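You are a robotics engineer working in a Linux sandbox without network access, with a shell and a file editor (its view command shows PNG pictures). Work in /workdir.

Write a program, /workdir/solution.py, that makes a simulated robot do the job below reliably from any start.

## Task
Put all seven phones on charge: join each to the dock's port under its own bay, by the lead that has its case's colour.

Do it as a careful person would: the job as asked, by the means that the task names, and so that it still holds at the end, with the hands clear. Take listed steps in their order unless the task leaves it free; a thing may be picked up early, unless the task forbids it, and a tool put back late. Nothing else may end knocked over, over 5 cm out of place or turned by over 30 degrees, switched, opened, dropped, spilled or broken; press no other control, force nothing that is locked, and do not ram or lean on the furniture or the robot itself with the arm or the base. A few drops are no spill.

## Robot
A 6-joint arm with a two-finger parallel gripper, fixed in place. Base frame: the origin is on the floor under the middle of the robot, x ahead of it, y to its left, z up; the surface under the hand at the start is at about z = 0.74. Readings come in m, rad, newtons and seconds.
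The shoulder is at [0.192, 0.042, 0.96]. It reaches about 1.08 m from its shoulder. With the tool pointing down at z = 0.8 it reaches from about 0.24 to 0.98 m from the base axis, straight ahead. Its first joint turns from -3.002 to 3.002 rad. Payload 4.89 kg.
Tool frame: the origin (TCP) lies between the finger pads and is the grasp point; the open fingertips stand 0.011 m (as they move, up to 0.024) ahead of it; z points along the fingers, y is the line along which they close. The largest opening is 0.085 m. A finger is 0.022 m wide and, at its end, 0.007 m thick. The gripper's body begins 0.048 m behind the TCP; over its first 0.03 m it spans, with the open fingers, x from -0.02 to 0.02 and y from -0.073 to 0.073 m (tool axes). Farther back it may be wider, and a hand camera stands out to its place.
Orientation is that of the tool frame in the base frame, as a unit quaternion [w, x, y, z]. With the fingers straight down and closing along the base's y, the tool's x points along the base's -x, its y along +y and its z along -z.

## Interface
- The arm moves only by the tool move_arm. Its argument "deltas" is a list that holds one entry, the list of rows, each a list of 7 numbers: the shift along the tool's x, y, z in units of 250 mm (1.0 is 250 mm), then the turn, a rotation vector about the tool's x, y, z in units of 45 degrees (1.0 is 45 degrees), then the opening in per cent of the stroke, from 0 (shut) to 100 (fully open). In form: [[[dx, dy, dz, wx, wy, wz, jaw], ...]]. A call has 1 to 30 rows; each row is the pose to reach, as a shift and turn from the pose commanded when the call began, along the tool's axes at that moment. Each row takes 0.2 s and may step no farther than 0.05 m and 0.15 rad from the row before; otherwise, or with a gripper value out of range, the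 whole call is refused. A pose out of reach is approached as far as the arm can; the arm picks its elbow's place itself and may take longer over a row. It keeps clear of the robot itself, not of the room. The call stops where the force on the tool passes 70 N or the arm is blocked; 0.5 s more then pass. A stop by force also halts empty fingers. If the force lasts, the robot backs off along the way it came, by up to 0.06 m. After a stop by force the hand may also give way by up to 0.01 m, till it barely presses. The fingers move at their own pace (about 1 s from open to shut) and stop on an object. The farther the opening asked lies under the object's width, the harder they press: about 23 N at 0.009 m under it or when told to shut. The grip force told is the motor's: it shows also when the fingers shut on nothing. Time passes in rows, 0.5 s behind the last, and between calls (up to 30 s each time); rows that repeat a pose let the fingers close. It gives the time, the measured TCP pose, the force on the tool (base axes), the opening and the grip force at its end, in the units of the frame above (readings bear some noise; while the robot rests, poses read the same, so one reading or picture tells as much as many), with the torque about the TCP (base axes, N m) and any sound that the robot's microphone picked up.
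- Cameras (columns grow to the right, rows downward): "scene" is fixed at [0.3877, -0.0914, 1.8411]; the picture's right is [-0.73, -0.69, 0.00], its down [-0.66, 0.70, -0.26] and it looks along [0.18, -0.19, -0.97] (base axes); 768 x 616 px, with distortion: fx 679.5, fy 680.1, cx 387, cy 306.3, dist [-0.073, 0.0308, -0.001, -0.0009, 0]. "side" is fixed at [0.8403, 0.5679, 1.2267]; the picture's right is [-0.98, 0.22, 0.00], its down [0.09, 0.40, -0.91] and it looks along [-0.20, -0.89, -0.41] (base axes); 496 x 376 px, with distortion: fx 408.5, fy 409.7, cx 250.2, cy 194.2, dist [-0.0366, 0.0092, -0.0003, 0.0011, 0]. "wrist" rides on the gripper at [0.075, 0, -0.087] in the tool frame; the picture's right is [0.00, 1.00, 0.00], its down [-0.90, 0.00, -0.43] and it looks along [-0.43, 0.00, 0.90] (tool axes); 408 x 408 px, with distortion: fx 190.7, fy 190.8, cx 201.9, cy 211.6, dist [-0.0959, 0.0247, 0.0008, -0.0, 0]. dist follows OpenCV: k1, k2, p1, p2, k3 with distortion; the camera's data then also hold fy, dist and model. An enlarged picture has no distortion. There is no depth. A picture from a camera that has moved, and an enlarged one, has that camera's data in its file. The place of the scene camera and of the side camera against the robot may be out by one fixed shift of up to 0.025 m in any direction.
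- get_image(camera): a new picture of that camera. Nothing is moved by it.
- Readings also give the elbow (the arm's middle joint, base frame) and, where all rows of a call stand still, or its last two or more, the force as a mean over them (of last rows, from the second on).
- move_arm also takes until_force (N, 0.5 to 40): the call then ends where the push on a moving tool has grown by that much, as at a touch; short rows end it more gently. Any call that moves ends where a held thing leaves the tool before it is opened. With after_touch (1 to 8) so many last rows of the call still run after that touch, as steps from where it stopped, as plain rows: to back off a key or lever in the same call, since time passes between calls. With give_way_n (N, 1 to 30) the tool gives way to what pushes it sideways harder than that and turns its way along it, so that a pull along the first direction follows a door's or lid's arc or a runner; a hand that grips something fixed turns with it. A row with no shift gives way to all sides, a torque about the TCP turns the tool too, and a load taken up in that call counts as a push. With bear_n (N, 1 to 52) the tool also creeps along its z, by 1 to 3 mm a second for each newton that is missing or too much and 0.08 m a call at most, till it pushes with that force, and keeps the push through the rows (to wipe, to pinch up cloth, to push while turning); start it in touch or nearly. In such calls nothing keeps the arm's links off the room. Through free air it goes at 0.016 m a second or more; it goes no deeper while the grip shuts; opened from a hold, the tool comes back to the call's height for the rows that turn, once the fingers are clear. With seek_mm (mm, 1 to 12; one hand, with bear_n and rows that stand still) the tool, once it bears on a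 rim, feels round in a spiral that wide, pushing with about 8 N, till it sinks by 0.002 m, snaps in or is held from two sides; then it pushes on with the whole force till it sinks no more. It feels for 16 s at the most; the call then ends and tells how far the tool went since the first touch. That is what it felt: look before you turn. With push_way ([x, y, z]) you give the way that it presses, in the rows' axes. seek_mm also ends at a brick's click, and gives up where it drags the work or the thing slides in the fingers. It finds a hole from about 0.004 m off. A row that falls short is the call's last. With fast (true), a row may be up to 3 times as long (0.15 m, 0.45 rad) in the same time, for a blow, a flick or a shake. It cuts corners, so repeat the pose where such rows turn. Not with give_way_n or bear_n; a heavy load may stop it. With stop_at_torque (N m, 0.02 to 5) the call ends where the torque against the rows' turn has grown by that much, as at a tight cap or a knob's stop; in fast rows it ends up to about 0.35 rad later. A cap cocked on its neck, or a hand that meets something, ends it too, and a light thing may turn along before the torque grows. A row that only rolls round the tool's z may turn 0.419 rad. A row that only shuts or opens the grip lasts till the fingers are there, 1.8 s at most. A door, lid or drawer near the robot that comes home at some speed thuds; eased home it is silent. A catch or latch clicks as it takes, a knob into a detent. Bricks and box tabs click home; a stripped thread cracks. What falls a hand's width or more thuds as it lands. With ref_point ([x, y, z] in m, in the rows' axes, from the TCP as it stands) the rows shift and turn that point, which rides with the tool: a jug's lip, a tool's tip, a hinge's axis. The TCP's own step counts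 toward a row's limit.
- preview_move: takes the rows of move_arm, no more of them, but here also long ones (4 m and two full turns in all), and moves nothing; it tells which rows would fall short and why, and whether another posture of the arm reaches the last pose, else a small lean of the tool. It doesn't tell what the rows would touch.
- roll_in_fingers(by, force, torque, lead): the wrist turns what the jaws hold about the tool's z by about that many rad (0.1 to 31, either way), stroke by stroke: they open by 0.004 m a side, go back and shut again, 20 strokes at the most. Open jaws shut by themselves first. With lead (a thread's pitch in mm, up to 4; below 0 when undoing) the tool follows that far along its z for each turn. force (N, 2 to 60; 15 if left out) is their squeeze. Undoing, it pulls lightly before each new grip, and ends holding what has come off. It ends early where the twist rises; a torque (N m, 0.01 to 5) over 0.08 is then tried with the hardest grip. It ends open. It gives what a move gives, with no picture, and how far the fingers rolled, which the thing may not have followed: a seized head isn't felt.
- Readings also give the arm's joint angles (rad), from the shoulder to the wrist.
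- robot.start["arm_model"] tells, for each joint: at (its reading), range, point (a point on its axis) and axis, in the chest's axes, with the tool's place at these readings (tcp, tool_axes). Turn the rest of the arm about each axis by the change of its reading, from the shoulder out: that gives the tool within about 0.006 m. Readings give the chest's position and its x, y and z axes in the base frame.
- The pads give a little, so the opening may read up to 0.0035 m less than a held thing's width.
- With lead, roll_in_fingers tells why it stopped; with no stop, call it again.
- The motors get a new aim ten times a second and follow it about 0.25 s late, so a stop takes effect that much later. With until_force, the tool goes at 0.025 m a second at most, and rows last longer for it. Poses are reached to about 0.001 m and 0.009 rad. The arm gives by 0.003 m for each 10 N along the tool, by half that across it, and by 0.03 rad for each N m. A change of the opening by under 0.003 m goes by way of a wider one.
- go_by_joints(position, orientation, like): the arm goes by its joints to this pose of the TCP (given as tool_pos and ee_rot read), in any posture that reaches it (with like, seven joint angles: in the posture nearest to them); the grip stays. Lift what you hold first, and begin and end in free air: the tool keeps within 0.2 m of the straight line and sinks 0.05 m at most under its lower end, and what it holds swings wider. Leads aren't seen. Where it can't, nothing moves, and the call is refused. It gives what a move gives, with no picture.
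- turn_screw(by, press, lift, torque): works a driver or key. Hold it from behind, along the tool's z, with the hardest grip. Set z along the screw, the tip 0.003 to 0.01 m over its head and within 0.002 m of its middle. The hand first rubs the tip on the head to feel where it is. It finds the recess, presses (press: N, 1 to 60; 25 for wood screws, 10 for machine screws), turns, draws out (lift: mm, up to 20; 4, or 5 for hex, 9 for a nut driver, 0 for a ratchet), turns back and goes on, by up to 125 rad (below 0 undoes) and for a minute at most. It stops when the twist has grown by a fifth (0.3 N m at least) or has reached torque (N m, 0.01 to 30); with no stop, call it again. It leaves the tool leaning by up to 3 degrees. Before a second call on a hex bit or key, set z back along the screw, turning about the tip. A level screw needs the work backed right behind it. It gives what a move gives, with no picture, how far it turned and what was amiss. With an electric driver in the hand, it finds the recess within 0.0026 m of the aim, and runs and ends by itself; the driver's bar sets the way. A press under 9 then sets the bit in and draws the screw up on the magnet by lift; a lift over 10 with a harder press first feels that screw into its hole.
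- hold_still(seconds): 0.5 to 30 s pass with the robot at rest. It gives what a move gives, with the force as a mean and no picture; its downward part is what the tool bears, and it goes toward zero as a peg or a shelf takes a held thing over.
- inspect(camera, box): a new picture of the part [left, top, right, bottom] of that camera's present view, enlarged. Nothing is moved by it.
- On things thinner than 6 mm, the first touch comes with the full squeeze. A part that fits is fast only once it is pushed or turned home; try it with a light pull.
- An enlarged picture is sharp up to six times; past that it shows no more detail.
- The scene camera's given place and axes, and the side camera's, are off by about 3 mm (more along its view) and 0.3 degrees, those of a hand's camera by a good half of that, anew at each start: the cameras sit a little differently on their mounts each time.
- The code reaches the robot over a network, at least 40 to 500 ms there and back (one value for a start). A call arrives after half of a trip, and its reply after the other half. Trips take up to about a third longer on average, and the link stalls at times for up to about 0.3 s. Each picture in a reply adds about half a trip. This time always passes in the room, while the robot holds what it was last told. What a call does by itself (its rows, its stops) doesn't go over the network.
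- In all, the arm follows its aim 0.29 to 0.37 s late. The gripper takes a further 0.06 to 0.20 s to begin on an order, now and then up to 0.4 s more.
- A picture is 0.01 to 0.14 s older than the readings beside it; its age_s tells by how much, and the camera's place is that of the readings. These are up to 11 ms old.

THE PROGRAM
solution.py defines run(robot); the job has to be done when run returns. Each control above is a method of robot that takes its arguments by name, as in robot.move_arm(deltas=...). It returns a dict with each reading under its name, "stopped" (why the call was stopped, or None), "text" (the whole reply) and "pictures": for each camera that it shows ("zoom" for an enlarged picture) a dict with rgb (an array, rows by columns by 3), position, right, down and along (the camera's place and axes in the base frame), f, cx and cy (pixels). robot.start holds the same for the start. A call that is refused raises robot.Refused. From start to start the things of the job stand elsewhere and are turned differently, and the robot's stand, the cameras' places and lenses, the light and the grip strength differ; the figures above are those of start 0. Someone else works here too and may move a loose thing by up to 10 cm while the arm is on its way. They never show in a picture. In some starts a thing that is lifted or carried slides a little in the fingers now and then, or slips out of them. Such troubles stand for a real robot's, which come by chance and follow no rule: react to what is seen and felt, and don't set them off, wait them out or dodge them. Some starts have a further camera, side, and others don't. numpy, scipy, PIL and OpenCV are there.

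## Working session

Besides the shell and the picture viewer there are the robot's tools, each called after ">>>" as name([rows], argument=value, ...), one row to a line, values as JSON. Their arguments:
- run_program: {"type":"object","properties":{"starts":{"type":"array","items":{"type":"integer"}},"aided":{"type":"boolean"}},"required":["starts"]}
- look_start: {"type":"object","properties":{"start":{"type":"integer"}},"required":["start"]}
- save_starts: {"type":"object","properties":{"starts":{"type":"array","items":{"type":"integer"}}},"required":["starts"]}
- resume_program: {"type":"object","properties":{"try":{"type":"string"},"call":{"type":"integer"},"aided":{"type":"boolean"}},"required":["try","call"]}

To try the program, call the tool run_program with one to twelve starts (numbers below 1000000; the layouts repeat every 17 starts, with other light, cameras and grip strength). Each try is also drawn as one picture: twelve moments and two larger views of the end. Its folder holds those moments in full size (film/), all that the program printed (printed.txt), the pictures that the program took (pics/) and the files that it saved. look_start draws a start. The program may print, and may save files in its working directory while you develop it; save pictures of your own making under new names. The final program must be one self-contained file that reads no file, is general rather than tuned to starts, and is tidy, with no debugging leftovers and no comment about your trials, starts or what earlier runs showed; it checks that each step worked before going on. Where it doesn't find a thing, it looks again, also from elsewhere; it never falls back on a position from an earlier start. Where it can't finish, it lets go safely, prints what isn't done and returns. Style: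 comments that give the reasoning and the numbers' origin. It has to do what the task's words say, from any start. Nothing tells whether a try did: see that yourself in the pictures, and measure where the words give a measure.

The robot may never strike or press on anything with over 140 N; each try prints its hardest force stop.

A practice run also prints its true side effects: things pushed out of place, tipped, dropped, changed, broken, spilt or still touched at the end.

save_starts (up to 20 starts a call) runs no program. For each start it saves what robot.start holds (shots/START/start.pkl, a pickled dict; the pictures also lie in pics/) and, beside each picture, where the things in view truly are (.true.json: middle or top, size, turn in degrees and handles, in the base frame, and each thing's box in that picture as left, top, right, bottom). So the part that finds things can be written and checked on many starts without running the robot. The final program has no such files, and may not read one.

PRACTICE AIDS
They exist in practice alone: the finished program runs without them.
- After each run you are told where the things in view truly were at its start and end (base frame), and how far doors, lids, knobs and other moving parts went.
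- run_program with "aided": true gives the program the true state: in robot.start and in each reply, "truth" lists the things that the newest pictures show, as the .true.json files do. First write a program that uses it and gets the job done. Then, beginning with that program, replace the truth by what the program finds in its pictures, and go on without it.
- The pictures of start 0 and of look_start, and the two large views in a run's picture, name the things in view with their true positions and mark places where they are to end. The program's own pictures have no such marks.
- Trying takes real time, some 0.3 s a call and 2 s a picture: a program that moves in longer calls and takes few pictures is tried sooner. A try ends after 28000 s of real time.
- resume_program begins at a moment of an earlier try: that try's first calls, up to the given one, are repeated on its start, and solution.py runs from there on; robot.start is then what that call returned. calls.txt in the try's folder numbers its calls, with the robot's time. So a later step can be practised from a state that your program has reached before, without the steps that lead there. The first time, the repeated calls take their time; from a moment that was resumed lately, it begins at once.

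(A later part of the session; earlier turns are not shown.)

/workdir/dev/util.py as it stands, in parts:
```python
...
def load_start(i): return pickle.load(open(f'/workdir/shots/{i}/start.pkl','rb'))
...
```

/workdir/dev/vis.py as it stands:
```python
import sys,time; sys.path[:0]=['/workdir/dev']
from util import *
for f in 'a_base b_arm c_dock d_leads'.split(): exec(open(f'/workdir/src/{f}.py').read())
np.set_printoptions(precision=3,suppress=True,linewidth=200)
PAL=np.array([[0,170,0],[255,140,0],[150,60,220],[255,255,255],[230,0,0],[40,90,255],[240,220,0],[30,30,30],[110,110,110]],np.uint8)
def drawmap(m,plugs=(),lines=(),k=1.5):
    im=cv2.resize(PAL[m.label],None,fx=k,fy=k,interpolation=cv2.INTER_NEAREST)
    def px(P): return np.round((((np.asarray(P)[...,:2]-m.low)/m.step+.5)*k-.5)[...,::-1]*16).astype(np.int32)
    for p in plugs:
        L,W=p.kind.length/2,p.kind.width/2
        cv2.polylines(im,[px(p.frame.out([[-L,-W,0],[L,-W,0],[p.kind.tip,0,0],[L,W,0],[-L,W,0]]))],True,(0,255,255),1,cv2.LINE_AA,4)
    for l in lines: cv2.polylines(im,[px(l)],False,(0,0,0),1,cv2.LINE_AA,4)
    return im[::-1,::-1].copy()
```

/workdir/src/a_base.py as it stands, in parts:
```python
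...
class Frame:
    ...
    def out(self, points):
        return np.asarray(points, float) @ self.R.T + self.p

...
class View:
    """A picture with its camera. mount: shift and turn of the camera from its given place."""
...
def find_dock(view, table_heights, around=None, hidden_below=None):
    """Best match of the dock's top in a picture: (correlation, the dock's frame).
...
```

View /workdir/v/s.png

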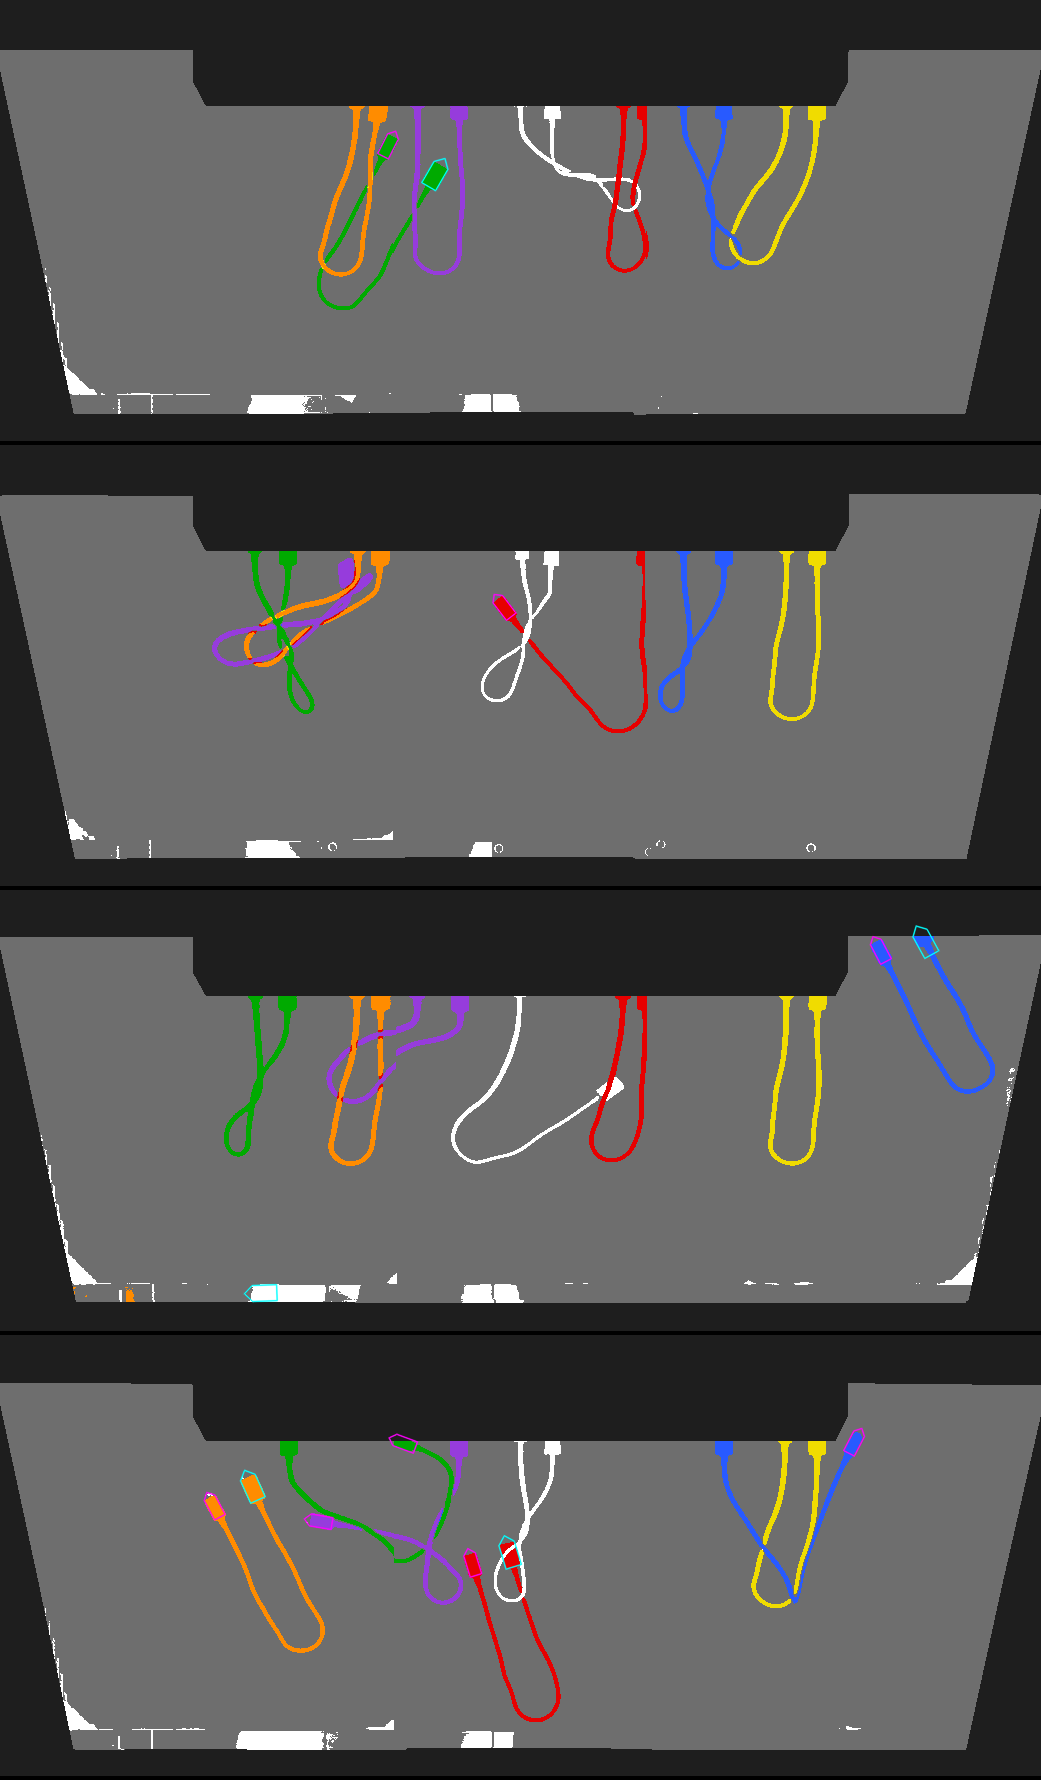

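```bash
cd /workdir && cat runs/013_start1/log.txt runs/013_start1/printed.txt | cut -c1-420 | head -50; cat dev/t_dock.py; cat dev/t_leads.py | head -50
```

```text
a | ['tool_pos: [0.6001, -0.3995, 1.0021]', 'joint angles: [-0.84, 0.436, 0.0, 1.395, 1.829, 1.566, -0.038]', "joints allow a turn about the tool's z of: [2.967, -2.967]"]
far | ['tool_pos: [0.7815, -0.5036, 0.9975]', 'joint angles: [-0.763, 1.206, 0.0, 0.035, 1.248, 1.571, 0.038]', 'out of reach, approached as far as the arm can: row 6 (row 6: joint 3 at its end (1 is at the shoulder); short by 0.032 m and 0.0 rad)', "joints allow a turn about the tool's z of: [2.967, -2.967]"]
rest | ['tool_pos: [0.7813, -0.5036, 0.9971]', 'mean force: [-0.26, -0.09, 0.16]', 'joint angles: [-0.763, 1.206, 0.0, 0.035, 1.246, 1.571, 0.038]', "joints allow a turn about the tool's z of: [2.967, -2.967]"]
back | ['tool_pos: [0.6808, -0.5026, 1.0009]', 'joint angles: [-0.85, 0.766, 0.0, 0.866, 1.639, 1.567, -0.051]', "joints allow a turn about the tool's z of: [2.967, -2.967]"]
joints | ['tool_pos: [0.3, -0.3497, 1.0002]', 'joint angles: [-1.293, -0.155, 0.0, 2.086, 1.934, 1.567, -1.293]']
near | ['tool_pos: [0.1023, -0.2003, 0.9487]', 'joint angles: [-2.075, -0.911, 0.0, 2.559, 1.646, 1.573, -2.876]', "joints allow a turn about the tool's z of: [0.873, -0.175]"]
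rest | ['tool_pos: [0.1021, -0.2004, 0.9491]', 'mean force: [-0.35, -0.25, -0.03]', 'joint angles: [-2.068, -0.908, 0.0, 2.557, 1.649, 1.576, -2.869]', "joints allow a turn about the tool's z of: [0.873, -0.175]"]
back | ['tool_pos: [0.2017, -0.3021, 0.9498]', 'joint angles: [-1.539, -0.353, 0.0, 2.361, 2.002, 1.58, -2.34]', "joints allow a turn about the tool's z of: [5.411, -0.698]"]
ok | ['tool_pos: [0.2511, -0.3492, 0.9491]', 'joint angles: [-1.408, -0.159, 0.0, 2.231, 2.065, 1.578, -2.211]', "joints allow a turn about the tool's z of: [5.236, -0.698]"]
lean | ['tool_pos: [0.2104, -0.3085, 0.8738]', 'joint angles: [-1.85, -0.389, 0.0, 2.78, 2.627, 1.164, -2.599]', "out of reach, approached as far as the arm can: row 4 (row 4: the arm would meet the robot's body; short by 0.003 m and 0.017 rad)", "joints allow a turn about the tool's z of: [5.585, -0.349]"]
ok | ['tool_pos: [0.2485, -0.3514, 0.95]', 'joint angles: [-1.417, -0.159, 0.0, 2.227, 2.065, 1.578, -2.22]', "joints allow a turn about the tool's z of: [5.236, -0.698]"]
[[-2.96706, 2.96706], [-1.65806, 1.95477], [0.0, 0.0], [0.03491, 2.86234], [-1.15192, 4.76475], [-2.96706, 2.96706], [-3.05433, 3.05433]]
import sys,time; sys.path[:0]=['/workdir/dev','/workdir/src']
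from util import load_start
from a_base import *
for i in range(37):
    s=load_start(i); t=time.time()
    sc,d=find_dock(View(s['pictures']['scene']),[.74,.725,.755])
    print(i,i%17,round(sc,2),d.p.round(3),round(np.degrees(d.yaw),1),round(time.time()-t,1),list(s['pictures']),np.round(s['pictures']['scene']['position'],2),s['tool_pos'])
exec(open('/workdir/dev/vis.py').read())
ims=[]
NAMES='green orange purple white red blue yellow'.split()
for s in (8,11,6,9):
    P=pics(f'009_start{s}'); p,y=pickle.load(open(f'/workdir/runs/009_start{s}/dock.pkl','rb'))
    dock,mount,so=fit_dock([View(q) for q in P[-5:]],Frame.level(p,y))
    cases=case_colours(View(P[2],mount),dock); print(np.degrees(np.angle(chroma(cases))).round(),abs(chroma(cases)),cases.mean(1))
    t=time.time(); m=Map((-.34,-.5),(.06,.5),0.001)
    for q in P[3:6]: m.add(View(q,mount),dock,cases)
    t1=time.time()-t
    T={t['name']:t for t in json.load(open(f'/workdir/shots/{s}/pics/000_scene.true.json'))['things']}
    pl=[];ln=[]
    for b in range(7):
        for k in (WIDE,SMALL):
            c=find_plugs(m,b,k); pl+=c[:1]; tr=T.get(f'{NAMES[b]} {k.name} plug')
            e=None
            if tr: e=(c[0].frame.into(dock.into(tr['centre']))*1000-[k.metal*500,0,0]).round(1)[:2],round(np.degrees(wrap(c[0].frame.yaw+dock.yaw))-tr['yaw']-90,1)
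            print(s,NAMES[b],k.name,[round(x.score,2) for x in c],e)
        p=pl[-2]; ln.append(trace_cable(m,b,p.frame.out([-0.014,0,0]),p.frame.yaw+np.pi,0.36))
    print('time',t1,time.time()-t,[len(l)*4 for l in ln])
    ims.append(drawmap(m,pl,ln,1))
sheet(ims,'s',2)cat: runs/013_start1/log.txt: No such file or directory
```

```bash
cd /workdir && cat > dev/t_dock2.py <<'E'
import sys,time; sys.path[:0]=['/workdir/dev','/workdir/src']
from util import load_start
from a_base import *
import a_base
for i in range(37):
    s=load_start(i); out=[]
    for cam in ('scene','side'):
        if cam in s['pictures']:
            sc,d=find_dock(View(s['pictures'][cam]),[.74])
            out.append((cam,round(sc,2),d.p[:2].round(2).tolist(),round(np.degrees(d.yaw))))
    print(i,i%17,*out,np.round(s['tool_pos'],2),flush=True)
E
python3 dev/t_dock2.py
```

```text
0 0 ('scene', 0.87, [0.66, -0.31], -44) ('side', 0.63, [0.72, -0.26], -45) [ 0.31 -0.35  1.08]
1 1 ('scene', 0.88, [0.56, -0.36], -45) ('side', 0.61, [0.62, -0.31], -45) [0.56 0.04 1.02]
2 2 ('scene', 0.49, [0.74, -0.35], -44) ('side', 0.67, [0.72, -0.37], -44) [ 0.56 -0.01  1.08]
3 3 ('scene', 0.44, [0.61, -0.35], -44) ('side', 0.6, [0.56, -0.38], -45) [ 0.41 -0.49  1.01]
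4 4 ('scene', 0.87, [0.68, -0.4], -45) ('side', 0.49, [0.71, -0.39], -44) [ 0.4  -0.16  1.09]
5 5 ('scene', 0.54, [0.6, -0.42], -45) ('side', 0.45, [0.65, -0.41], -45) [ 0.17 -0.42  1.1 ]
6 6 ('scene', 0.89, [0.72, -0.35], -45) ('side', 0.63, [0.72, -0.37], -45) [ 0.58 -0.13  1.07]
7 7 ('scene', 0.91, [0.73, -0.39], -44) ('side', 0.55, [0.73, -0.41], -45) [ 0.45 -0.09  1.08]
8 8 ('scene', 0.89, [0.73, -0.39], -45) ('side', 0.6, [0.35, 0.01], -45) [ 0.36 -0.4   1.07]
9 9 ('scene', 0.87, [0.45, -0.61], -45) ('side', 0.49, [0.5, -0.6], -45) [ 0.55 -0.17  1.05]
10 10 ('scene', 0.89, [0.7, -0.35], -45) ('side', 0.62, [0.7, -0.36], -45) [ 0.22 -0.48  1.09]
11 11 ('scene', 0.9, [0.64, -0.34], -45) ('side', 0.45, [0.66, -0.33], -45) [ 0.27 -0.49  1.09]
12 12 ('scene', 0.68, [0.62, -0.46], -45) ('side', 0.55, [0.21, -0.08], -45) [ 0.58 -0.17  1.05]
13 13 ('scene', 0.66, [0.76, -0.4], -45) ('side', 0.61, [0.81, -0.35], -44) [ 0.43 -0.17  1.06]
14 14 ('scene', 0.64, [0.7, -0.33], -45) ('side', 0.53, [0.32, 0.08], -44) [0.54 0.13 1.04]
15 15 ('scene', 0.83, [0.71, -0.42], -45) ('side', 0.53, [0.73, -0.44], -45) [ 0.31 -0.3   1.09]
16 16 ('scene', 0.55, [0.59, -0.38], -45) ('side', 0.51, [0.59, -0.39], -45) [ 0.43 -0.46  1.09]
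17 0 ('scene', 0.87, [0.66, -0.31], -45) ('side', 0.54, [0.25, 0.05], -45) [ 0.33 -0.31  1.06]
18 1 ('scene', 0.58, [0.52, -0.4], -45) ('side', 0.63, [0.63, -0.3], -44) [ 0.17 -0.43  1.06]
19 2 ('scene', 0.48, [0.73, -0.35], -43) ('side', 0.63, [0.29, 0.02], -45) [ 0.54 -0.33  1.01]
20 3 ('scene', 0.42, [0.14, 0.06], -46) ('side', 0.53, [0.55, -0.36], -45) [ 0.53 -0.02  1.1 ]
21 4 ('scene', 0.36, [0.69, -0.36], -44) ('side', 0.48, [0.67, -0.42], -46) [ 0.5  -0.17  1.09]
22 5 ('scene', 0.87, [0.62, -0.35], -45) ('side', 0.7, [0.63, -0.37], -45) [ 0.24 -0.58  1.01]
23 6 ('scene', 0.89, [0.72, -0.35], -45) ('side', 0.68, [0.72, -0.37], -45) [ 0.17 -0.4   1.05]
24 7 ('scene', 0.88, [0.74, -0.39], -45) ('side', 0.57, [0.3, -0.03], -44) [ 0.52 -0.19  1.05]
25 8 ('scene', 0.59, [0.76, -0.37], -45) ('side', 0.6, [0.34, 0.03], -44) [0.55 0.08 1.02]
26 9 ('scene', 0.79, [0.44, -0.59], -45) ('side', 0.57, [0.39, -0.65], -45) [ 0.38 -0.49  1.05]
27 10 ('scene', 0.69, [0.64, -0.42], -45) ('side', 0.66, [0.76, -0.31], -44) [ 0.55 -0.1   1.1 ]
28 11 ('scene', 0.82, [0.63, -0.33], -45) ('side', 0.63, [0.7, -0.3], -44) [ 0.27 -0.55  1.02]
29 12 ('scene', 0.42, [0.64, -0.43], -44) ('side', 0.51, [0.22, -0.01], -45) [ 0.36 -0.47  1.03]
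30 13 ('scene', 0.9, [0.74, -0.4], -45) ('side', 0.55, [0.36, -0.0], -46) [ 0.49 -0.36  1.01]
31 14 ('scene', 0.68, [0.65, -0.4], -44) ('side', 0.73, [0.72, -0.35], -44) [ 0.39 -0.36  1.1 ]
32 15 ('scene', 0.88, [0.7, -0.42], -45) ('side', 0.69, [0.7, -0.42], -44) [ 0.44 -0.18  1.04]
33 16 ('scene', 0.63, [0.61, -0.39], -45) ('side', 0.49, [0.59, -0.43], -44) [ 0.45 -0.21  1.11]
34 0 ('scene', 0.76, [0.61, -0.38], -45) ('side', 0.53, [0.32, 0.09], -46) [ 0.56 -0.05  1.07]
35 1 ('scene', 0.47, [0.59, -0.35], -44) ('side', 0.59, [0.63, -0.3], -45) [ 0.16 -0.45  1.03]
36 2 ('scene', 0.86, [0.72, -0.36], -45) ('side', 0.7, [0.73, -0.37], -45) [ 0.49 -0.18  1.02]
```

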